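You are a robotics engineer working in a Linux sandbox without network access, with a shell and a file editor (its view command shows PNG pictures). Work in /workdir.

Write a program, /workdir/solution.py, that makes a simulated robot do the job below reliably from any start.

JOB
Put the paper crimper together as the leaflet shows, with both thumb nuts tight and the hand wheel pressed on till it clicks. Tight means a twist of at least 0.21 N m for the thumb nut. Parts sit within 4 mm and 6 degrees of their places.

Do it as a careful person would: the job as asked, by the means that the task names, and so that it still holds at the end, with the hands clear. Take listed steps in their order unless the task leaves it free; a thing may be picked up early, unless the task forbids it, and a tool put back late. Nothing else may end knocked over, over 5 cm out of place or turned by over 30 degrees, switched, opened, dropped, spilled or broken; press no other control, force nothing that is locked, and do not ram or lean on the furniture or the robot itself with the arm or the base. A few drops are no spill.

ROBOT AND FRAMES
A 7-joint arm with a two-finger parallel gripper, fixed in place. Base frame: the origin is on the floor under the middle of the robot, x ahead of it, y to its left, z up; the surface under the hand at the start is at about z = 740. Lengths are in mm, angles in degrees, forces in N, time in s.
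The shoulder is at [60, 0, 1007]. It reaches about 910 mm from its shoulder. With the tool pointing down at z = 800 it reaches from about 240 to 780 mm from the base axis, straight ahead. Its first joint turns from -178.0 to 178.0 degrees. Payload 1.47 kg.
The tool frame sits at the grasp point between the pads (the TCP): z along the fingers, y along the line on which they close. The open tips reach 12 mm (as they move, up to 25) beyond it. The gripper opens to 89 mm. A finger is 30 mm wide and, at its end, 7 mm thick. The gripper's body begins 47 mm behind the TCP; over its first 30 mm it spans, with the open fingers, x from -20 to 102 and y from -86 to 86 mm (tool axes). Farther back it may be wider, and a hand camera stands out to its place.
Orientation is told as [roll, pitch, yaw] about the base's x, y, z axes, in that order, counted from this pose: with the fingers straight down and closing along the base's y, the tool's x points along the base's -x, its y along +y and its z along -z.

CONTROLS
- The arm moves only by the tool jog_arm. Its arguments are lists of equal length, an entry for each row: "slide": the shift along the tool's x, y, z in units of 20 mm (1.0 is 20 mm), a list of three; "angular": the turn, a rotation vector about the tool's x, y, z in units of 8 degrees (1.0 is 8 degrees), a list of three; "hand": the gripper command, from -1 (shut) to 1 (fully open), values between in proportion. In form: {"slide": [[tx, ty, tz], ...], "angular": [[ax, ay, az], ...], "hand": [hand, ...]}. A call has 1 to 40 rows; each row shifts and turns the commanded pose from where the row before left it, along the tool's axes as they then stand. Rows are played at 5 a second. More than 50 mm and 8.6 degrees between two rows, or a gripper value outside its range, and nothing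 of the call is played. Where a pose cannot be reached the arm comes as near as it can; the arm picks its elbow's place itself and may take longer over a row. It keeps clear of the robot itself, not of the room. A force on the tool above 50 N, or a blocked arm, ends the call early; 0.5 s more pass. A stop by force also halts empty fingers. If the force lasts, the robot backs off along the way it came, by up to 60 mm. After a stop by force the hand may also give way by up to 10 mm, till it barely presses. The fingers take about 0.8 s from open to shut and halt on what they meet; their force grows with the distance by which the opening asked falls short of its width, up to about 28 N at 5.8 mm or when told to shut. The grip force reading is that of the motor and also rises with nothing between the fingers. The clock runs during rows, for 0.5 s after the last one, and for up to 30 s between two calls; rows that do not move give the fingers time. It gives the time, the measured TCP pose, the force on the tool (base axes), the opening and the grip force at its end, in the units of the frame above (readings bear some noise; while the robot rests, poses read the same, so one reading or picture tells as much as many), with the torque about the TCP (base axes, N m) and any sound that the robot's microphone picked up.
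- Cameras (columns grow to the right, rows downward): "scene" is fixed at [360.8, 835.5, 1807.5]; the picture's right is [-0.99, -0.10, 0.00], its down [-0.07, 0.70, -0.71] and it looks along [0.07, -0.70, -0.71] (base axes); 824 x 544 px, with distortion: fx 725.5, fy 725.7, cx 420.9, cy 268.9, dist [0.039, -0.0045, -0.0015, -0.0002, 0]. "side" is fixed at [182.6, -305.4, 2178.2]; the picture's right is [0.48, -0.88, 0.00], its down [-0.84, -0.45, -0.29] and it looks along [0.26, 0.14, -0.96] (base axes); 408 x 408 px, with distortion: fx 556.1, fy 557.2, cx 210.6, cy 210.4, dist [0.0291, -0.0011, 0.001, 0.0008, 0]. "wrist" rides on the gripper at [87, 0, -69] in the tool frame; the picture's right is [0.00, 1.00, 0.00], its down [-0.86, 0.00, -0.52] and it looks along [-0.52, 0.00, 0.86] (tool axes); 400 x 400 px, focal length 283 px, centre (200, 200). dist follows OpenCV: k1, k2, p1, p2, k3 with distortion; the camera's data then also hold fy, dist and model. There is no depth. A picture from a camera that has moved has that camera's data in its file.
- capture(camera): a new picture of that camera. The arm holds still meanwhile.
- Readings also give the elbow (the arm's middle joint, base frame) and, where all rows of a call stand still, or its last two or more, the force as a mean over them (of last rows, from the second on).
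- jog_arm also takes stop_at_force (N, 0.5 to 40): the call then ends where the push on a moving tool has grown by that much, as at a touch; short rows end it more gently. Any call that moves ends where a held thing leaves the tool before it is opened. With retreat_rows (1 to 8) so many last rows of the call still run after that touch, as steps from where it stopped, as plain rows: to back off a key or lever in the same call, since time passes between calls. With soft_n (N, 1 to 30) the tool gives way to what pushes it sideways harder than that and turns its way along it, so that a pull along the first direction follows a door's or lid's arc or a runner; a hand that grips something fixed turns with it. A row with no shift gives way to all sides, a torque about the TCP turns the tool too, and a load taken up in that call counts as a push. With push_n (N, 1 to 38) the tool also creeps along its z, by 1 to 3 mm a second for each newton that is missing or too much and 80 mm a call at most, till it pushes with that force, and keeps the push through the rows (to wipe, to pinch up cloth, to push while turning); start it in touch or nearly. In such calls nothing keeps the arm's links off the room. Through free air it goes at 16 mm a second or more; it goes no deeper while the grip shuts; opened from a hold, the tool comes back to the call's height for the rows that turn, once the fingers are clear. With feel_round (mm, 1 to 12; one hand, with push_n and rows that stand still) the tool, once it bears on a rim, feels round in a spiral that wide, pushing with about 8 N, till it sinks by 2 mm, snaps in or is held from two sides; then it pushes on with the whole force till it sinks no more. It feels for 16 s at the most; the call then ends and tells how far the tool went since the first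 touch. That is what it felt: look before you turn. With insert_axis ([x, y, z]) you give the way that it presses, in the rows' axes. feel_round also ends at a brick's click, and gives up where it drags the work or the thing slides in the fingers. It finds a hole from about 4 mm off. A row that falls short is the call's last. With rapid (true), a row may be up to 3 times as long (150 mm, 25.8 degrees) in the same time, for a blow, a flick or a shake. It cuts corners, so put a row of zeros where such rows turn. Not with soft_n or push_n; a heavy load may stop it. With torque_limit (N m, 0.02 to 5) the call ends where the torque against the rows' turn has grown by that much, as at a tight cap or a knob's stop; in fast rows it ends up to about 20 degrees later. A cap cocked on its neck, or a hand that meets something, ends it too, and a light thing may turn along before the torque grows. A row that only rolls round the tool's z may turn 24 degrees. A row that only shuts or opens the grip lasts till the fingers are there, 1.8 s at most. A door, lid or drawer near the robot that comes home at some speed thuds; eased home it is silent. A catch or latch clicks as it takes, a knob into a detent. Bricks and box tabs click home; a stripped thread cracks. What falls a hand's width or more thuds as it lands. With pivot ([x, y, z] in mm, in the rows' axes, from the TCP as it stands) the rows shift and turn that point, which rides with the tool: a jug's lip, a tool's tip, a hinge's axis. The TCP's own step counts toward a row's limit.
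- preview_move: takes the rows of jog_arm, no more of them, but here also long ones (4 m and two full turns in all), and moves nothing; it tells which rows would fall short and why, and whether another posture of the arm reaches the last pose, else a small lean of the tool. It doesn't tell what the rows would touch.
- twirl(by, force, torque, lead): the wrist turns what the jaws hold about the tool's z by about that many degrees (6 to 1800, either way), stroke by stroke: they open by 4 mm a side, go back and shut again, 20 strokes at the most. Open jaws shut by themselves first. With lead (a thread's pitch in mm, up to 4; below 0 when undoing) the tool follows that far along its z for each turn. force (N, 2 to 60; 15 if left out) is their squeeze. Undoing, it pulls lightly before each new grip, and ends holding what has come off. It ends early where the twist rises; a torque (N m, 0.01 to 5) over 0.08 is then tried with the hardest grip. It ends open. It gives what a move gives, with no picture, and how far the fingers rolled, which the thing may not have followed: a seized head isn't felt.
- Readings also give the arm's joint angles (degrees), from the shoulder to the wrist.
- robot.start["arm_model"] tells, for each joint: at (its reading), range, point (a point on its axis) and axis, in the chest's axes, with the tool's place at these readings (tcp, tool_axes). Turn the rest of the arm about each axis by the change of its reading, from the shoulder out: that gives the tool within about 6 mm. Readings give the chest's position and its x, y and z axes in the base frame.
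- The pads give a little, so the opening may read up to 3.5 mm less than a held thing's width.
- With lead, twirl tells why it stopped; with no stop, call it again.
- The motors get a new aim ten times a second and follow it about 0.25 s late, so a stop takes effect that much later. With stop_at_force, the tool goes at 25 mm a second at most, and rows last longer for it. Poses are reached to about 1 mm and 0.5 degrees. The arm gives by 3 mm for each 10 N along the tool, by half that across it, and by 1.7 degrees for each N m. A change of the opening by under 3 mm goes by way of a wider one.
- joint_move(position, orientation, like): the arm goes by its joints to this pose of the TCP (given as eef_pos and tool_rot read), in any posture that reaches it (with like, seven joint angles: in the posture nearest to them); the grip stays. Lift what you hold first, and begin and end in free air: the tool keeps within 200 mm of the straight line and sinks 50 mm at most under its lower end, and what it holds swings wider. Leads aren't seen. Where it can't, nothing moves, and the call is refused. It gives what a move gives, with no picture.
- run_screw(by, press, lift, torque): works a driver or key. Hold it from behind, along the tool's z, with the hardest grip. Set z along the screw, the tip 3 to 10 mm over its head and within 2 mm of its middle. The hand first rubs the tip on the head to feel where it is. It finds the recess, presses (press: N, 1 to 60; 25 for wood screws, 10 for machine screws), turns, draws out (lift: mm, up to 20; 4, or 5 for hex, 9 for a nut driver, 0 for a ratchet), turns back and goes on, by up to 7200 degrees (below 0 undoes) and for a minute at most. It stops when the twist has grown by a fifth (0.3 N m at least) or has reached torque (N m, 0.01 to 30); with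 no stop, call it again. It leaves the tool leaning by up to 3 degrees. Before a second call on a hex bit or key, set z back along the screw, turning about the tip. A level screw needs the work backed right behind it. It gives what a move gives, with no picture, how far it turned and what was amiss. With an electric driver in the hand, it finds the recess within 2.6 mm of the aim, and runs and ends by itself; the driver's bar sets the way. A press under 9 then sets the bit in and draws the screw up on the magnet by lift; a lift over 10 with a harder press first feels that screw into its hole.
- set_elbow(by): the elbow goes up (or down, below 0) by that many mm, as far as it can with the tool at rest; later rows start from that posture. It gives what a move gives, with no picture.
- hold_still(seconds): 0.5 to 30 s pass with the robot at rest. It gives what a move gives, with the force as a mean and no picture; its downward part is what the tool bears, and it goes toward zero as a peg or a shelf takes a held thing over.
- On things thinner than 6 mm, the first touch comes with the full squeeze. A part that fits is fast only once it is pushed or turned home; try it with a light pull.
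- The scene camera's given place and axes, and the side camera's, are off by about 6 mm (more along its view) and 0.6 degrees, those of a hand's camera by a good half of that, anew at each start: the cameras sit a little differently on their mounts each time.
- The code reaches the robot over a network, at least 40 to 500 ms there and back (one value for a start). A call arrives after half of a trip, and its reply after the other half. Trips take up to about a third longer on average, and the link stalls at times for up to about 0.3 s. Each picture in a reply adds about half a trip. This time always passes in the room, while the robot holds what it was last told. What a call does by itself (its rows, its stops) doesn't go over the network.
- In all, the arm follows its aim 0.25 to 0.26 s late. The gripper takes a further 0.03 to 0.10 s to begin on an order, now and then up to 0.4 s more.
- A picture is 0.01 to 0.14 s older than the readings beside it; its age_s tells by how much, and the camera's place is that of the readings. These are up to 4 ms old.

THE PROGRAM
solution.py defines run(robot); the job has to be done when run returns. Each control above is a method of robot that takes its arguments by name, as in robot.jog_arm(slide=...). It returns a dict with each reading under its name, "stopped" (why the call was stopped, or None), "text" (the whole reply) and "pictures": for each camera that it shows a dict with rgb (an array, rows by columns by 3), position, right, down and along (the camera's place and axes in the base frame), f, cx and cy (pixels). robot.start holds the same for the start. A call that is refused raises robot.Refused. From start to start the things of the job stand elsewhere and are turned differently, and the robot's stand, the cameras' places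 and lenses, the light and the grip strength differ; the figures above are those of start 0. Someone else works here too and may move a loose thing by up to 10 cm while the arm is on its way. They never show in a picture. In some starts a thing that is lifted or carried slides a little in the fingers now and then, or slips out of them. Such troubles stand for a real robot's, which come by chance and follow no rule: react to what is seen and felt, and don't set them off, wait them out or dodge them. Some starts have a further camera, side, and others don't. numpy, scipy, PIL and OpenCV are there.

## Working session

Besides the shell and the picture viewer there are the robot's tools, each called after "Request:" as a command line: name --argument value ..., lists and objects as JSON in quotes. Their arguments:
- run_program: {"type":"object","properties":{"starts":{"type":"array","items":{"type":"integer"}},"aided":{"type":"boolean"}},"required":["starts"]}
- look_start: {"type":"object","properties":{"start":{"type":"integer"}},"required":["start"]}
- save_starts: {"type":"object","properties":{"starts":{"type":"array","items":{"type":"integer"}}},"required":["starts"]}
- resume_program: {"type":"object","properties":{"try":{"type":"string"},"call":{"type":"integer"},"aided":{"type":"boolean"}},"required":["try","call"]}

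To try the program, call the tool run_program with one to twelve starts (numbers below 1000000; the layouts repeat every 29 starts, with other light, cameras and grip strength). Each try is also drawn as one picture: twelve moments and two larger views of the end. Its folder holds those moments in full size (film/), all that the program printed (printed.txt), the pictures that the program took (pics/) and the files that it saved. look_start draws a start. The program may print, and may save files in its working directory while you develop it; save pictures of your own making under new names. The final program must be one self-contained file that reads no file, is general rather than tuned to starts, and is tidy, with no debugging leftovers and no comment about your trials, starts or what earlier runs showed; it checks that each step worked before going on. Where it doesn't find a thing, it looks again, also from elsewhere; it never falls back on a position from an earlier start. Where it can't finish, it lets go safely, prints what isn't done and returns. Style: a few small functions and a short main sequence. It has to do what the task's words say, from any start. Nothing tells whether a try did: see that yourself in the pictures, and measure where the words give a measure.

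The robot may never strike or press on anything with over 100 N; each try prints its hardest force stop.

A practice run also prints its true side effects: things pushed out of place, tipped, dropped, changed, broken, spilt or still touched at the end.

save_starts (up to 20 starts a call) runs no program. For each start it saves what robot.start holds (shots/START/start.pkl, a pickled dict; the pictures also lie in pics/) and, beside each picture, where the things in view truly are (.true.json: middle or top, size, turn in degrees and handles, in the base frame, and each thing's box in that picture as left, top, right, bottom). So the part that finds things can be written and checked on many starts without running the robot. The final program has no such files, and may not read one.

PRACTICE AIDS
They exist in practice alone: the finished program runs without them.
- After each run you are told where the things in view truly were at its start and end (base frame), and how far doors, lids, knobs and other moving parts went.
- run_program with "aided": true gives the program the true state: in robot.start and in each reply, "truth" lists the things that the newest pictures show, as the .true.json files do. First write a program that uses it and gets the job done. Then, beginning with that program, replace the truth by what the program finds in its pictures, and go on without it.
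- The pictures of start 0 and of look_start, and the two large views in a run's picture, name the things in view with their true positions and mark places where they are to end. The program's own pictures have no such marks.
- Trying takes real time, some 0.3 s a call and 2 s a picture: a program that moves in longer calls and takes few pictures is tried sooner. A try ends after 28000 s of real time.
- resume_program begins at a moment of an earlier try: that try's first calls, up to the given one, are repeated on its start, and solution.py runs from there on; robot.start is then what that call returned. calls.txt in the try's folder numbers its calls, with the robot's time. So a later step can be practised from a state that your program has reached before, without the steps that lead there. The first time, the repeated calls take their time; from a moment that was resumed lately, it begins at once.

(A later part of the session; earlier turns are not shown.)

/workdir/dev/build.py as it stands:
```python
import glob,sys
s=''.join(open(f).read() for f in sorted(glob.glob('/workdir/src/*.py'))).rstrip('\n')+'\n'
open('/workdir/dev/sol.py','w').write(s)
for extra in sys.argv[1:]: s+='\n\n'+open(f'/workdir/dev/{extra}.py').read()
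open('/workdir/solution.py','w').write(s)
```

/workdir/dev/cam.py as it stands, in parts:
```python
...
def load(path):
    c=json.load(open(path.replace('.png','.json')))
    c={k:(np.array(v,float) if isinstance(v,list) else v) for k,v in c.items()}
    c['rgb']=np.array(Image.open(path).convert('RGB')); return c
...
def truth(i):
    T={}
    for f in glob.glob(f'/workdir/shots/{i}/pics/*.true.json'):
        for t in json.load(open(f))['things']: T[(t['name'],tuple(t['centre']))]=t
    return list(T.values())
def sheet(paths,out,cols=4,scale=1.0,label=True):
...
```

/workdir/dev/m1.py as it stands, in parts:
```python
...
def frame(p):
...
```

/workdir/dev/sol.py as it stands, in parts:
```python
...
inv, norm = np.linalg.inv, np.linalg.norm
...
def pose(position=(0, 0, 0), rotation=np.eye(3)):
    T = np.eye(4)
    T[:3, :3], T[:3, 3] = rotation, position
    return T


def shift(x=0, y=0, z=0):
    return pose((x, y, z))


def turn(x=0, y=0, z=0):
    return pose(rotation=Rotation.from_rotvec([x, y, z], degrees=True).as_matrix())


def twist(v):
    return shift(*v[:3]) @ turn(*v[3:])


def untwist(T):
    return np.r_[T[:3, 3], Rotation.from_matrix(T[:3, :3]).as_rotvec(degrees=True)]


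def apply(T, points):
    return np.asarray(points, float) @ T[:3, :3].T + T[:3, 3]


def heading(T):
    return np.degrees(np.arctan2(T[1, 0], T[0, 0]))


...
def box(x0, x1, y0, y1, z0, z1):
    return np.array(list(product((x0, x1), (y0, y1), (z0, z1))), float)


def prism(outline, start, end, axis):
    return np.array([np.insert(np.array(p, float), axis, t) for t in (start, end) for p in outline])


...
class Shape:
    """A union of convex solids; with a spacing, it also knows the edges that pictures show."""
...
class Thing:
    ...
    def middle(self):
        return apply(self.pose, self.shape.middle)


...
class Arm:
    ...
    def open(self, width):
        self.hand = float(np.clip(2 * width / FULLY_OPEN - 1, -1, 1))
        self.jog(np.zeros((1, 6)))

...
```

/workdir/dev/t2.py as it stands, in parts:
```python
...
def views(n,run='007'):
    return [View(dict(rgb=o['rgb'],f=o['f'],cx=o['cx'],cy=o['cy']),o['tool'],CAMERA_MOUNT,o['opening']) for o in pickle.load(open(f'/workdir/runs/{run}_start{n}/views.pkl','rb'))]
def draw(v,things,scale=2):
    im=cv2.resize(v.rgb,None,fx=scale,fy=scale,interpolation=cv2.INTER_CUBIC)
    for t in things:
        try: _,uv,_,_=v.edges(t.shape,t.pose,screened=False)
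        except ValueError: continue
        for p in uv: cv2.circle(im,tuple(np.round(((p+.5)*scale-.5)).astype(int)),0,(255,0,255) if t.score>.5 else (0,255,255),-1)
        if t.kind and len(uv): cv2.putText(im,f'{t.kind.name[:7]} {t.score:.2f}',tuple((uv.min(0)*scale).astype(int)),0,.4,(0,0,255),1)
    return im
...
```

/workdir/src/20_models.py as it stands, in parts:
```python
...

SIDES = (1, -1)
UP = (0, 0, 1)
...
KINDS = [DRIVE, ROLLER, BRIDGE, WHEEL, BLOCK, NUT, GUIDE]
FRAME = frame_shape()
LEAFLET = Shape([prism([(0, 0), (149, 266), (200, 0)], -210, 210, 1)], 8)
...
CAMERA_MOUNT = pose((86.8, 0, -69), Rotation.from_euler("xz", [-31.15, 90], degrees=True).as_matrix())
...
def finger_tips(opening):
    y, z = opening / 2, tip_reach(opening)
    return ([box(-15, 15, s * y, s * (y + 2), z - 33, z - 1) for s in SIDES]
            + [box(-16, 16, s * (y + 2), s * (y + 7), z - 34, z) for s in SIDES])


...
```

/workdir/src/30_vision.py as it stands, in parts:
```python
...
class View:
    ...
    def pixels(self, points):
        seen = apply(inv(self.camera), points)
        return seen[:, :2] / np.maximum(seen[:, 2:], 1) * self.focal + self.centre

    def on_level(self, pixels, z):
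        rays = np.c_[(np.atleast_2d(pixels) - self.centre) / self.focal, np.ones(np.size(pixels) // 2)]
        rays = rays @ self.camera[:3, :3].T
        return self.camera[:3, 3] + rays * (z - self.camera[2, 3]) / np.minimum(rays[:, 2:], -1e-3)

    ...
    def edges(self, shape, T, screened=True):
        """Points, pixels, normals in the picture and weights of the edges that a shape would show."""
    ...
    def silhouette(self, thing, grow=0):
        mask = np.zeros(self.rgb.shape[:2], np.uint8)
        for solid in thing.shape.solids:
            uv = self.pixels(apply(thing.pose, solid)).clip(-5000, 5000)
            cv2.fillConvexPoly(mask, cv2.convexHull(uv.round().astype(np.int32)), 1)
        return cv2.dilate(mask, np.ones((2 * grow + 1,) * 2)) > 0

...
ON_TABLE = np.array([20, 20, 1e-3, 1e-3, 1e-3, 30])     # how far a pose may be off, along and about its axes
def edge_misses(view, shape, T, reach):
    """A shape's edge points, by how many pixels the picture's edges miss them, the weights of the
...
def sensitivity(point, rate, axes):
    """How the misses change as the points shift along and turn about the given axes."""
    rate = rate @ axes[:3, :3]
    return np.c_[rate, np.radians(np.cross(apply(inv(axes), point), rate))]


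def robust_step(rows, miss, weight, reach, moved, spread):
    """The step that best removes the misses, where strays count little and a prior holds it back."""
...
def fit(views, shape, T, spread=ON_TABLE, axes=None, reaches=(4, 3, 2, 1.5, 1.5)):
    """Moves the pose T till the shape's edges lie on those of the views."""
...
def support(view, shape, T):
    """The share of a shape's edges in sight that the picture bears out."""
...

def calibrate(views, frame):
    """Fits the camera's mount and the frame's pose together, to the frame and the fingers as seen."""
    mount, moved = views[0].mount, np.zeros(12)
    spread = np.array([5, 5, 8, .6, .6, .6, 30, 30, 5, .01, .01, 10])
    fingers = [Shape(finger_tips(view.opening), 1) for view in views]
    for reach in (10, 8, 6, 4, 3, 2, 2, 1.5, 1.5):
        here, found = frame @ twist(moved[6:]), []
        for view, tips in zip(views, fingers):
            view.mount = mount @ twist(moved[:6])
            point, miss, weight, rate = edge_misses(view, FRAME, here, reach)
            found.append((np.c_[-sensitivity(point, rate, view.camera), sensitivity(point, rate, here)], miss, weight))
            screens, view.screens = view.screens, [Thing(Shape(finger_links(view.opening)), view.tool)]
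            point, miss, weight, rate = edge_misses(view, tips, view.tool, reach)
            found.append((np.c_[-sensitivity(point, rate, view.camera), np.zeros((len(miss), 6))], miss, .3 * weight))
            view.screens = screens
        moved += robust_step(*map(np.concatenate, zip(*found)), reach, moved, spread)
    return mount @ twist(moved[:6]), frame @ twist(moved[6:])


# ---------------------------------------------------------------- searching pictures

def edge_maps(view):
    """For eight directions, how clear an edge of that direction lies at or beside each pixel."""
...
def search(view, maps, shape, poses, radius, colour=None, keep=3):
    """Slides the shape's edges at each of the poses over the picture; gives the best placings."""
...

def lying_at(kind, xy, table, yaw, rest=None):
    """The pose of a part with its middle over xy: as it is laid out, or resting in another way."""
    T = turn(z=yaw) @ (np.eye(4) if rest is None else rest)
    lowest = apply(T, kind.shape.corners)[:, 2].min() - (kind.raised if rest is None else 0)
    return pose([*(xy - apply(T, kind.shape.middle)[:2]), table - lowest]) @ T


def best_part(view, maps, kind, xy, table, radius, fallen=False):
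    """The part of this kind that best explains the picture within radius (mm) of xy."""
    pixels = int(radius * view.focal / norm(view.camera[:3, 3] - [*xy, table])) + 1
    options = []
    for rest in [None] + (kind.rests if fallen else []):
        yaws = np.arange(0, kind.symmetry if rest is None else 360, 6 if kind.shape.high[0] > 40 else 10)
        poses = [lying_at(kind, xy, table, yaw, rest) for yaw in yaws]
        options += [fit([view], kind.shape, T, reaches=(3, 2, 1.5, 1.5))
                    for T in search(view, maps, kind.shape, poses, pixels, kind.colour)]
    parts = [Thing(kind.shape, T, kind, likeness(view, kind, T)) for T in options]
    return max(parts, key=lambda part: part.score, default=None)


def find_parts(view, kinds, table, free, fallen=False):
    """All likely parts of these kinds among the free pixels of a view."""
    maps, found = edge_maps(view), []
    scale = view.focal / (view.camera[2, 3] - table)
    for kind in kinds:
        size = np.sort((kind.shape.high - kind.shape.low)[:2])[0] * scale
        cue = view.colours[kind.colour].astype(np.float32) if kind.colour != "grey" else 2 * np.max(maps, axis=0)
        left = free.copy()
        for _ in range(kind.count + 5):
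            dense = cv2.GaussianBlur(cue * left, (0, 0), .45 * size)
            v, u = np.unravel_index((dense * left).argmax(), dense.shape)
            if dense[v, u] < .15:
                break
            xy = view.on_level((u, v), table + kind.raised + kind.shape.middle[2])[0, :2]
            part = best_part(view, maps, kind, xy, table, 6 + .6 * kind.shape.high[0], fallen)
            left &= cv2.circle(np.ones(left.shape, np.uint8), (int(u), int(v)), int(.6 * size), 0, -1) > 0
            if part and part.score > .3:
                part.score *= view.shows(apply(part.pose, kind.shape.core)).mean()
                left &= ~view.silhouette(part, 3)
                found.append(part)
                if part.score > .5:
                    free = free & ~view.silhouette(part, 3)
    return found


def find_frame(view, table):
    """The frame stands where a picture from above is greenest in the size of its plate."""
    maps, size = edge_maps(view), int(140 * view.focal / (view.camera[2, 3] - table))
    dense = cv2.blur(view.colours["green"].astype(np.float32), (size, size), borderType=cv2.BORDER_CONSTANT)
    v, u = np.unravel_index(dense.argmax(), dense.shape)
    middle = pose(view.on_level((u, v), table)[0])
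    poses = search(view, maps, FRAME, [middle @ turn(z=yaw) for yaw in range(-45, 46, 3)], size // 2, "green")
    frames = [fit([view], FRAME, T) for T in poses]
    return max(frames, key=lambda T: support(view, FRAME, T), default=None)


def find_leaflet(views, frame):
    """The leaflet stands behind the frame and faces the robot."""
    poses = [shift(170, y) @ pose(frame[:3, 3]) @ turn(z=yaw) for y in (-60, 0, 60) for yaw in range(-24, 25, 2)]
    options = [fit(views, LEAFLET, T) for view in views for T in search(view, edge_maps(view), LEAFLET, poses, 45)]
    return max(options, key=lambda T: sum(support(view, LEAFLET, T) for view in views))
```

```bash
cd /workdir; python - <<'E'
import re
s=open('src/30_vision.py').read()
a=s.index('def calibrate('); b=s.index('# ---------------------------------------------------------------- searching')
s=s[:a]+'''def calibrate(views, frame):
    """Fits the camera's mount and the frame's pose together, to views of the frame from many sides."""
    moved, spread = np.zeros(12), np.r_[5, 5, 8, .6, .6, .6, ON_TABLE]
    for reach in (10, 8, 6, 4, 3, 2, 2, 1.5, 1.5, 1.5, 1.5):
        here, found = frame @ twist(moved[6:]), []
        for view in views:
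            view.mount = CAMERA_MOUNT @ twist(moved[:6])
            point, miss, weight, rate = edge_misses(view, FRAME, here, reach)
            found.append((np.c_[-sensitivity(point, rate, view.camera), sensitivity(point, rate, here)], miss, weight))
        moved += robust_step(*map(np.concatenate, zip(*found)), reach, moved, spread)
    return CAMERA_MOUNT @ twist(moved[:6]), frame @ twist(moved[6:])


'''+s[b:]
a=s.index('def find_leaflet(')
s=s[:a]+'''def find_leaflet(views, near):
    """The leaflet that stands near this point and faces the robot."""
    def merit(T):
        return sum(support(view, LEAFLET, T) * len(view.edges(LEAFLET, T)[0]) for view in views)

    poses = [pose(near + (0, y, 0)) @ turn(z=yaw) for y in (-60, 0, 60) for yaw in range(-24, 25, 2)]
    best = max((fit(views, LEAFLET, T) for view in views for T in search(view, edge_maps(view), LEAFLET, poses, 45)),
               key=merit, default=poses[len(poses) // 2])
    return max((fit(views, LEAFLET, best @ shift(x, y)) for x in (-14, -7, 0) for y in range(-24, 25, 8)), key=merit)


def find_wall(view, frame):
    """The y of the table's right edge, where a wall stands."""
    ys = np.arange(frame[1, 3] - 380, view.on_level((view.size[0] - 8, 100), TABLE)[0, 1], -1)
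    uv = view.pixels([(x, y, TABLE) for y in ys for x in range(560, 860, 10)]).reshape(len(ys), -1, 2)
    light = cv2.remap(view.image, np.float32(uv), None, cv2.INTER_LINEAR, borderMode=cv2.BORDER_REPLICATE)[..., 0]
    step = np.median(np.abs(light[4:] - light[:-4]), axis=1)
    return ys[np.argmax(step > .7 * step.max()) + 2] if step.max() > 5 else ys[-1]


'''
s=s.replace('def lying_at(kind, xy, table, yaw, rest=None)','def lying_at(kind, xy, yaw, rest=None)').replace('table - lowest','TABLE - lowest')
s=s.replace('xy, table, radius, fallen','xy, radius, fallen').replace('[*xy, table]','[*xy, TABLE]').replace('lying_at(kind, xy, table, yaw, rest)','lying_at(kind, xy, yaw, rest)')
s=s.replace('kinds, table, free','kinds, free').replace('- table)','- TABLE)').replace('table + kind.raised','TABLE + kind.raised').replace('kind, xy, table, 6','kind, xy, 6').replace('find_frame(view, table)','find_frame(view)').replace('(u, v), table)','(u, v), TABLE)')
open('src/30_vision.py','w').write(s)
s=open('src/20_models.py').read()
s=s.replace('SIDES = (1, -1)','TABLE = 740\nSIDES = (1, -1)')
s=s.replace('''    return ([box(-15, 15, s * y, s * (y + 2), z - 33, z - 1) for s in SIDES]
            + [box(-16, 16, s * (y + 2), s * (y + 7), z - 34, z) for s in SIDES])''','''    return [box(-15, 15, s * y, s * (y + 7), z - 37, z) for s in SIDES]''')
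open('src/20_models.py','w').write(s)
E
grep -n "table" src/30_vision.py; python dev/build.py; cd dev; cat > t6.py <<'E'
from t2 import *
cal=pickle.load(open('cal007.pkl','rb'))
def free_pixels(view,fixed,wall,frame):
    v,u=np.indices(view.rgb.shape[:2]); x,y,_=view.on_level(np.c_[u.ravel(),v.ravel()],TABLE).T.reshape(3,*u.shape)
    free=(x>290)&(x<960)&(y>wall+5)&(y<frame[1,3]+400)
    for t in fixed+view.screens[:1]: free&=~view.silhouette(t,2)
    return free
for n in [int(a) for a in sys.argv[1:]] or [0,1,2,3,4,5,6,7,8,9,21,22]:
    vs=views(n); m,F=cal[n]; t0=time.time()
    for v in vs: v.mount=m
    L=find_leaflet(vs[1:5],F[:3,3]+(170,0,0)); L2=find_leaflet(vs[1:3],apply(L,[0,0,0])+(0,550,0)); W=find_wall(vs[4],F)
    fixed=[Thing(FRAME,F),Thing(LEAFLET,L),Thing(LEAFLET,L2)]
    print(n,'L',apply(L,[95,0,0])[:2],round(heading(L),1),'L2',apply(L2,[0,-210,0])[:2],round(heading(L2),1),round(support(vs[1],LEAFLET,L2),2),'W',W,round(time.time()-t0,1))
    found=[];ims=[]
    for v in vs[1:5]:
        v.screens+=fixed
        f=find_parts(v,KINDS,free_pixels(v,fixed,W,F)); found+=f; ims.append(draw(v,f+fixed[1:]))
    cam.sheet(ims,f'../v/s{n}.png',2,1)
    tr=cam.truth(n); acc=[]
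    for p in sorted(found,key=lambda p:-p.score):
        if all(norm(p.middle-q.middle)>25 for q in acc): acc.append(p)
    out=[]
    for k in KINDS:
        s=''
        for p in acc:
            if p.kind is k:
                d=min(norm(np.array(t['centre'][:2])-p.middle[:2]) for t in tr if t['name']==k.name)
                s+=f' {p.score:.2f}'+('' if d<3 else f'(!{d:.0f})')
        out.append(k.name.split()[-1][:3]+s+('' if sum(p.kind is k for p in acc)>=k.count else ' MISSING'))
    print('   ',' | '.join(out),round(time.time()-t0,1))
E
python t6.py
```

```text
4:    """Which pixels have each of the kit's colours, with the table taken as grey."""
269:    """The y of the table's right edge, where a wall stands."""
0 L [ 872.01 -100.26] -1.1 L2 [772.89 281.56] -0.1 0.94 W -496.8708371935349 6.4
    rol 0.74 | rol 0.81 | pla 0.92 | whe 0.82 | blo 0.93 0.90 0.84 0.79 | nut 0.83 0.75 0.29(!117) | gui 0.91 0.89 0.45(!308) 0.42(!163) 0.35(!290) 0.34(!365) 0.32(!259) 0.31(!331) 24.4
1 L [879.31 -38.61] -0.1 L2 [765.19 279.46] -0.2 0.97 W -493.01596575912066 6.1
    rol 0.88 | rol 0.86 | pla 0.98 | whe 0.85 | blo 0.94 0.93 0.87 0.83 | nut 0.84 0.84 0.46(!513) 0.33(!558) | gui 0.93 0.60(!9) 0.50(!335) 0.47(!308) 0.44(!135) 0.39(!349) 0.38(!81) 0.33(!295) 0.32(!47) 0.32(!221) 0.27(!311) 0.15(!29) 0.14(!56) 23.7
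2 L [883.03 -59.68] -0.0 L2 [773.24 281.76] 0.0 0.95 W -495.72925364405677 6.2
    rol 0.77 | rol 0.75 | pla 0.74 0.05(!44) | whe 0.76 | blo 0.83 0.76 0.76 0.72 | nut 0.73 0.65 | gui 0.82 0.75 0.32(!604) 0.32(!584) 0.31(!381) 0.25(!250) 26.5
3 L [ 879.83 -176.92] 0.6 L2 [772.9  181.49] -0.0 0.93 W -594.5424941840638 6.2
    rol 0.78 | rol 0.79 | pla 0.87 | whe 0.89 | blo 0.92 0.90 0.82 0.79 | nut 0.92 0.87 0.39(!277) 0.36(!210) 0.35(!257) 0.35(!164) 0.06(!248) | gui 0.91 0.87 0.46(!570) 0.35(!359) 0.35(!573) 0.35(!583) 0.34(!117) 0.33(!496) 0.31(!444) 23.7
4 L [879.06 -59.93] -0.0 L2 [772.6  281.35] 0.0 0.93 W -496.79798164030825 2.8
    rol 0.77 | rol 0.79 | pla 0.95 | whe 0.82 | blo 0.89 0.89 0.85 0.79 | nut 0.69 0.67 0.34(!312) | gui 0.93 0.88 0.38(!497) 0.37(!282) 0.32(!535) 0.32(!513) 0.31(!475) 0.28(!186) 12.2
5 L [880.23 -70.19] 0.6 L2 [772.61 231.34] 0.1 0.95 W -549.8688428453894 2.9
    rol 0.77 | rol 0.81 | pla 0.90 0.19(!53) | whe 0.82 | blo 0.91 0.83 0.80 0.79 | nut 0.91 0.69 0.36(!424) 0.25(!162) | gui 0.91 0.80 0.40(!609) 0.36(!539) 0.35(!573) 0.33(!661) 0.33(!427) 0.32(!621) 0.30(!55) 11.9
6 L [ 871.58 -154.57] 1.1 L2 [772.84 181.13] -0.0 0.96 W -593.1837488356512 2.9
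    rol 0.81 | rol 0.86 | pla 0.88 | whe 0.88 0.14(!560) | blo 0.94 0.93 0.87 0.87 | nut 0.86 0.75 0.34(!550) 0.19(!301) 0.13(!224) | gui 0.89 0.86 0.41(!275) 0.41(!472) 0.36(!453) 0.36(!429) 0.36(!306) 0.35(!526) 0.34(!326) 0.33(!495) 12.0
7 L [ 882.89 -159.31] 0.0 L2 [773.4  181.12] -0.0 0.86 W -592.8680575765586 2.9
    rol 0.86 | rol 0.82 | pla 0.93 0.15(!37) | whe 0.96 | blo 0.93 0.91 0.88 0.86 | nut 0.89 0.78 0.37(!432) 0.33(!452) 0.32(!359) 0.29(!181) | gui 0.95 0.93 0.44(!508) 0.38(!313) 0.37(!507) 0.35(!503) 0.34(!449) 0.34(!63) 0.31(!165) 0.30(!302) 12.0
8 L [ 853.37 -128.14] -1.2 L2 [772.12 181.24] 0.0 0.98 W -592.0640989940603 2.8
    rol 0.76 | rol 0.78 0.09(!465) | pla 0.88 | whe 0.83 | blo 0.88 0.86 0.85 0.75 | nut 0.89 0.72 | gui 0.86 0.82 0.42(!567) 0.37(!569) 0.35(!556) 0.33(!570) 0.31(!208) 0.31(!341) 0.31(!169) 0.27(!576) 0.17(!318) 11.4
9 L [872.49 -25.64] 2.2 L2 [772.68 281.  ] -0.0 0.92 W -496.1894324529403 2.8
    rol 0.80 | rol 0.78 | pla 0.94 | whe 0.72 | blo 0.92 0.88 0.86 0.83 | nut 0.79 0.74 0.34(!465) 0.31(!458) | gui 0.92 0.86 0.46(!326) 0.43(!572) 0.38(!49) 0.35(!593) 0.34(!580) 0.34(!324) 0.33(!555) 0.33(!121) 0.31(!106) 0.30(!263) 11.9
21 L [ 859.56 -182.3 ] 1.1 L2 [772.87 181.45] -0.1 0.97 W -592.9605357126279 2.8
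    rol 0.89 | rol 0.87 | pla 0.95 | whe 0.93 | blo 0.92 0.90 0.90 0.73 | nut 0.84 0.78 0.39(!467) 0.37(!407) 0.19(!94) 0.17(!126) | gui 0.95 0.85 0.42(!344) 0.38(!159) 0.38(!341) 0.35(!394) 0.33(!371) 0.31(!84) 0.18(!170) 11.4
22 L [876.86 -28.98] 13.1 L2 [813.67 230.19] -0.1 0.51 W -543.9704590224064 2.6
    rol 0.81 | rol 0.81 0.01(!344) | pla 0.95 | whe 0.35 | blo 0.83 0.82 0.78 0.77 | nut 0.80 0.73 0.30(!453) | gui 0.84 0.81 0.46(!559) 0.42(!316) 0.37(!619) 0.28(!564) 0.27(!562) 11.7
```

View /workdir/v/s1.png

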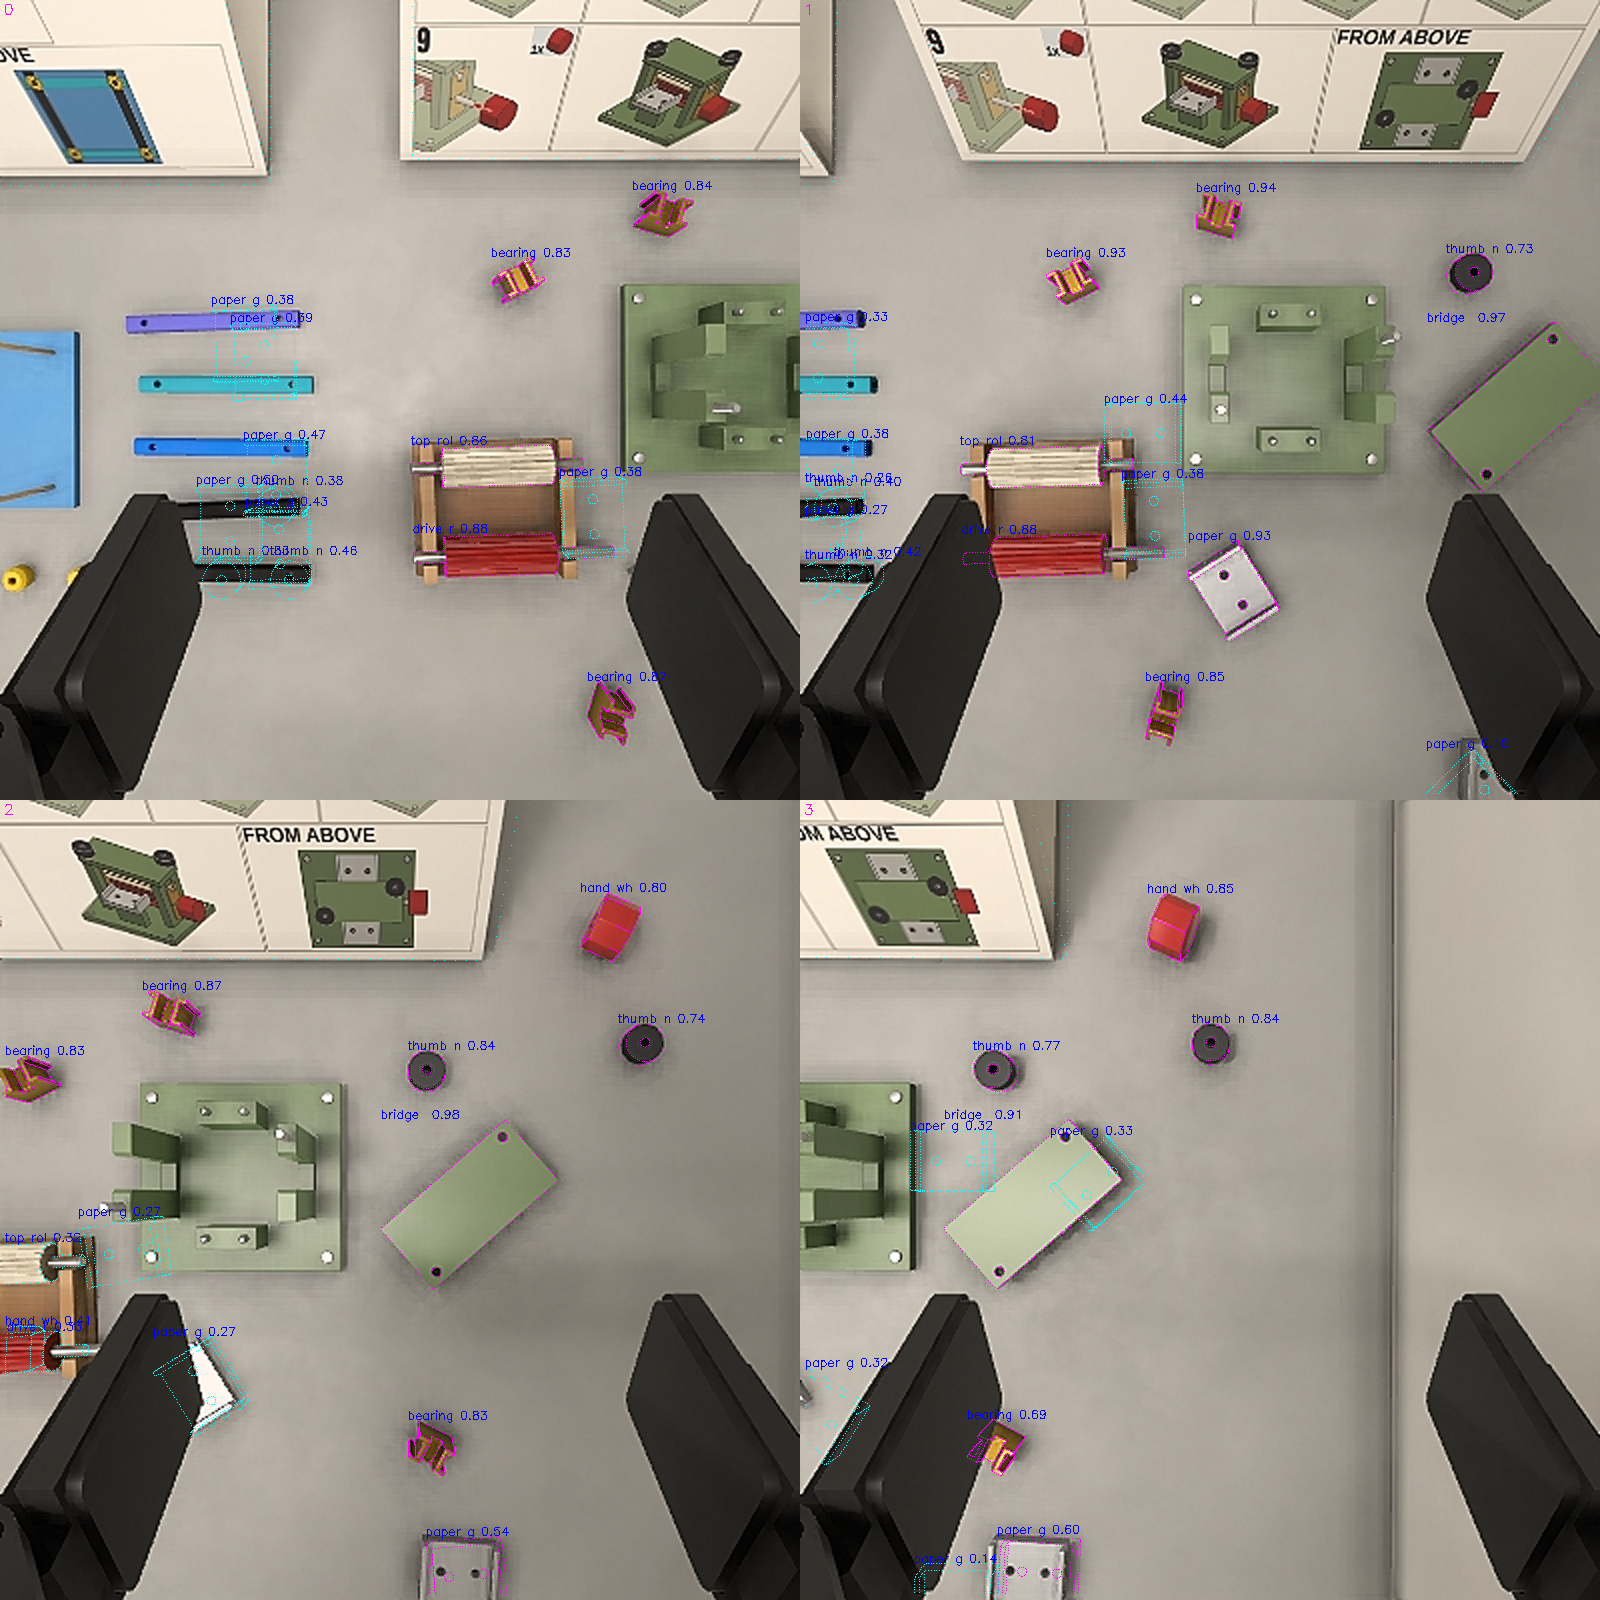

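```bash
cd /workdir/dev; cat > t5.py <<'E'
from t2 import *
cal=pickle.load(open('cal007.pkl','rb'))
V={}
for n,c in ((0,(875,-100,-1.1)),(1,(877,-30,-.1)),(22,(877,-20,13.1)),(3,(878,-177,.6))):
    vs=views(n); m,F=cal[n]
    for v in vs: v.mount=m
    V[n]=(vs[1:5]+[vs[5],vs[7]],shift(c[0],c[1],740)@turn(z=c[2])@shift(-95))
for ax,bx,z0 in [(149,200,0),(125,200,0),(135,200,0),(142,200,0),(156,200,0),(165,200,0),(149,190,0),(149,170,0),(149,200,2),(149,200,4)]:
    S=Shape([prism([(0,z0),(ax,266),(bx,z0)],-210,210,1)],8); out=[]
    for n,(vs,L) in V.items():
        T=fit(vs,S,L); out.append((round(sum(support(v,S,T)*len(v.edges(S,T)[0]) for v in vs)),untwist(inv(L)@T)[:2].round(1).tolist()))
    print(ax,bx,z0,out)
vs,L=V[1]
for y in range(-16,17,4):
    T=fit(vs[:4],LEAFLET,L@shift(0,y)); print(y,untwist(inv(L)@T)[:2],[round(support(v,LEAFLET,T)*len(v.edges(LEAFLET,T)[0]),1) for v in vs[:4]])
E
python t5.py
```

```text
149 200 0 [(231, [0.8, -0.6]), (202, [2.3, 1.8]), (234, [1.3, 0.9]), (229, [1.8, 0.0])]
125 200 0 [(246, [0.8, -0.4]), (219, [2.3, 0.6]), (236, [1.4, 0.5]), (243, [1.8, 0.5])]
135 200 0 [(245, [0.8, -0.4]), (218, [2.3, 0.6]), (234, [1.4, 0.5]), (244, [1.8, 0.6])]
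142 200 0 [(238, [0.8, -0.6]), (216, [2.3, 0.9]), (236, [1.3, 0.7]), (237, [1.8, 0.3])]
156 200 0 [(226, [0.8, -0.7]), (197, [2.3, 1.8]), (232, [1.3, 0.9]), (226, [1.8, -0.0])]
165 200 0 [(219, [0.8, -0.5]), (197, [2.3, 2.4]), (234, [1.4, 0.8]), (219, [1.8, -0.0])]
149 190 0 [(232, [0.8, -0.6]), (202, [2.3, 1.8]), (234, [1.3, 0.9]), (229, [1.8, 0.0])]
149 170 0 [(231, [0.8, -0.6]), (200, [2.3, 1.8]), (234, [1.3, 0.9]), (228, [1.8, 0.0])]
149 200 2 [(243, [-0.1, -0.5]), (216, [1.4, 1.0]), (248, [0.5, 0.7]), (234, [1.0, 0.4])]
149 200 4 [(267, [-0.9, -0.4]), (231, [0.6, 0.5]), (258, [-0.4, 0.3]), (255, [0.1, 0.6])]
-16 [  2.32 -16.3 ] [np.float64(45.1), np.float64(54.7), np.float64(48.4), np.float64(33.0)]
-12 [ 2.31 -8.9 ] [np.float64(58.1), np.float64(57.3), np.float64(49.2), np.float64(31.3)]
-8 [ 2.32 -8.59] [np.float64(56.9), np.float64(60.1), np.float64(48.5), np.float64(32.2)]
-4 [ 2.31 -2.71] [np.float64(47.2), np.float64(62.4), np.float64(49.9), np.float64(42.2)]
0 [2.31 1.78] [np.float64(42.8), np.float64(63.1), np.float64(44.2), np.float64(46.6)]
4 [2.31 1.83] [np.float64(42.4), np.float64(64.0), np.float64(45.0), np.float64(45.8)]
8 [2.31 7.42] [np.float64(39.0), np.float64(62.7), np.float64(54.4), np.float64(28.4)]
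12 [2.32 9.65] [np.float64(39.5), np.float64(49.5), np.float64(55.0), np.float64(34.7)]
16 [ 2.31 11.68] [np.float64(40.4), np.float64(48.2), np.float64(42.3), np.float64(35.8)]
```

```bash
cd /workdir/dev; sed -i 's/for ax,bx,z0 in \[.*\]:/for ax,bx,z0 in [(a,200,z) for a in (110,120,130,140) for z in (4,6,8)]:/' t5.py; sed -i '/^vs,L=V\[1\]/,$d' t5.py; python t5.py
```

```text
110 200 4 [(252, [-0.8, -0.5]), (216, [0.6, 0.7]), (256, [-0.4, 0.5]), (238, [0.2, 0.5])]
110 200 6 [(250, [-1.6, -0.7]), (213, [-0.2, 0.7]), (238, [-1.3, 0.6]), (212, [-0.7, 0.5])]
110 200 8 [(230, [-2.4, -1.1]), (199, [-1.1, 0.8]), (215, [-2.2, 0.7]), (202, [-1.5, 0.8])]
120 200 4 [(256, [-0.8, -0.4]), (221, [0.6, 0.6]), (254, [-0.4, 0.4]), (242, [0.2, 0.5])]
120 200 6 [(255, [-1.6, -0.6]), (218, [-0.2, 0.7]), (240, [-1.3, 0.6]), (216, [-0.7, 0.6])]
120 200 8 [(233, [-2.4, -1.0]), (203, [-1.1, 0.8]), (215, [-2.2, 0.7]), (205, [-1.5, 0.7])]
130 200 4 [(264, [-0.8, -0.4]), (229, [0.6, 0.6]), (260, [-0.4, 0.3]), (248, [0.2, 0.5])]
130 200 6 [(261, [-1.6, -0.5]), (221, [-0.2, 0.6]), (243, [-1.3, 0.5]), (218, [-0.7, 0.6])]
130 200 8 [(236, [-2.4, -1.0]), (204, [-1.1, 0.8]), (217, [-2.2, 0.7]), (206, [-1.5, 0.9])]
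140 200 4 [(273, [-0.8, -0.3]), (235, [0.6, 0.4]), (258, [-0.4, -0.2]), (257, [0.2, 0.6])]
140 200 6 [(274, [-1.6, -0.3]), (231, [-0.2, 0.5]), (247, [-1.3, 0.5]), (230, [-0.7, 0.6])]
140 200 8 [(245, [-2.4, -0.5]), (209, [-1.1, 0.7]), (221, [-2.2, 0.6]), (215, [-1.5, 0.7])]
```

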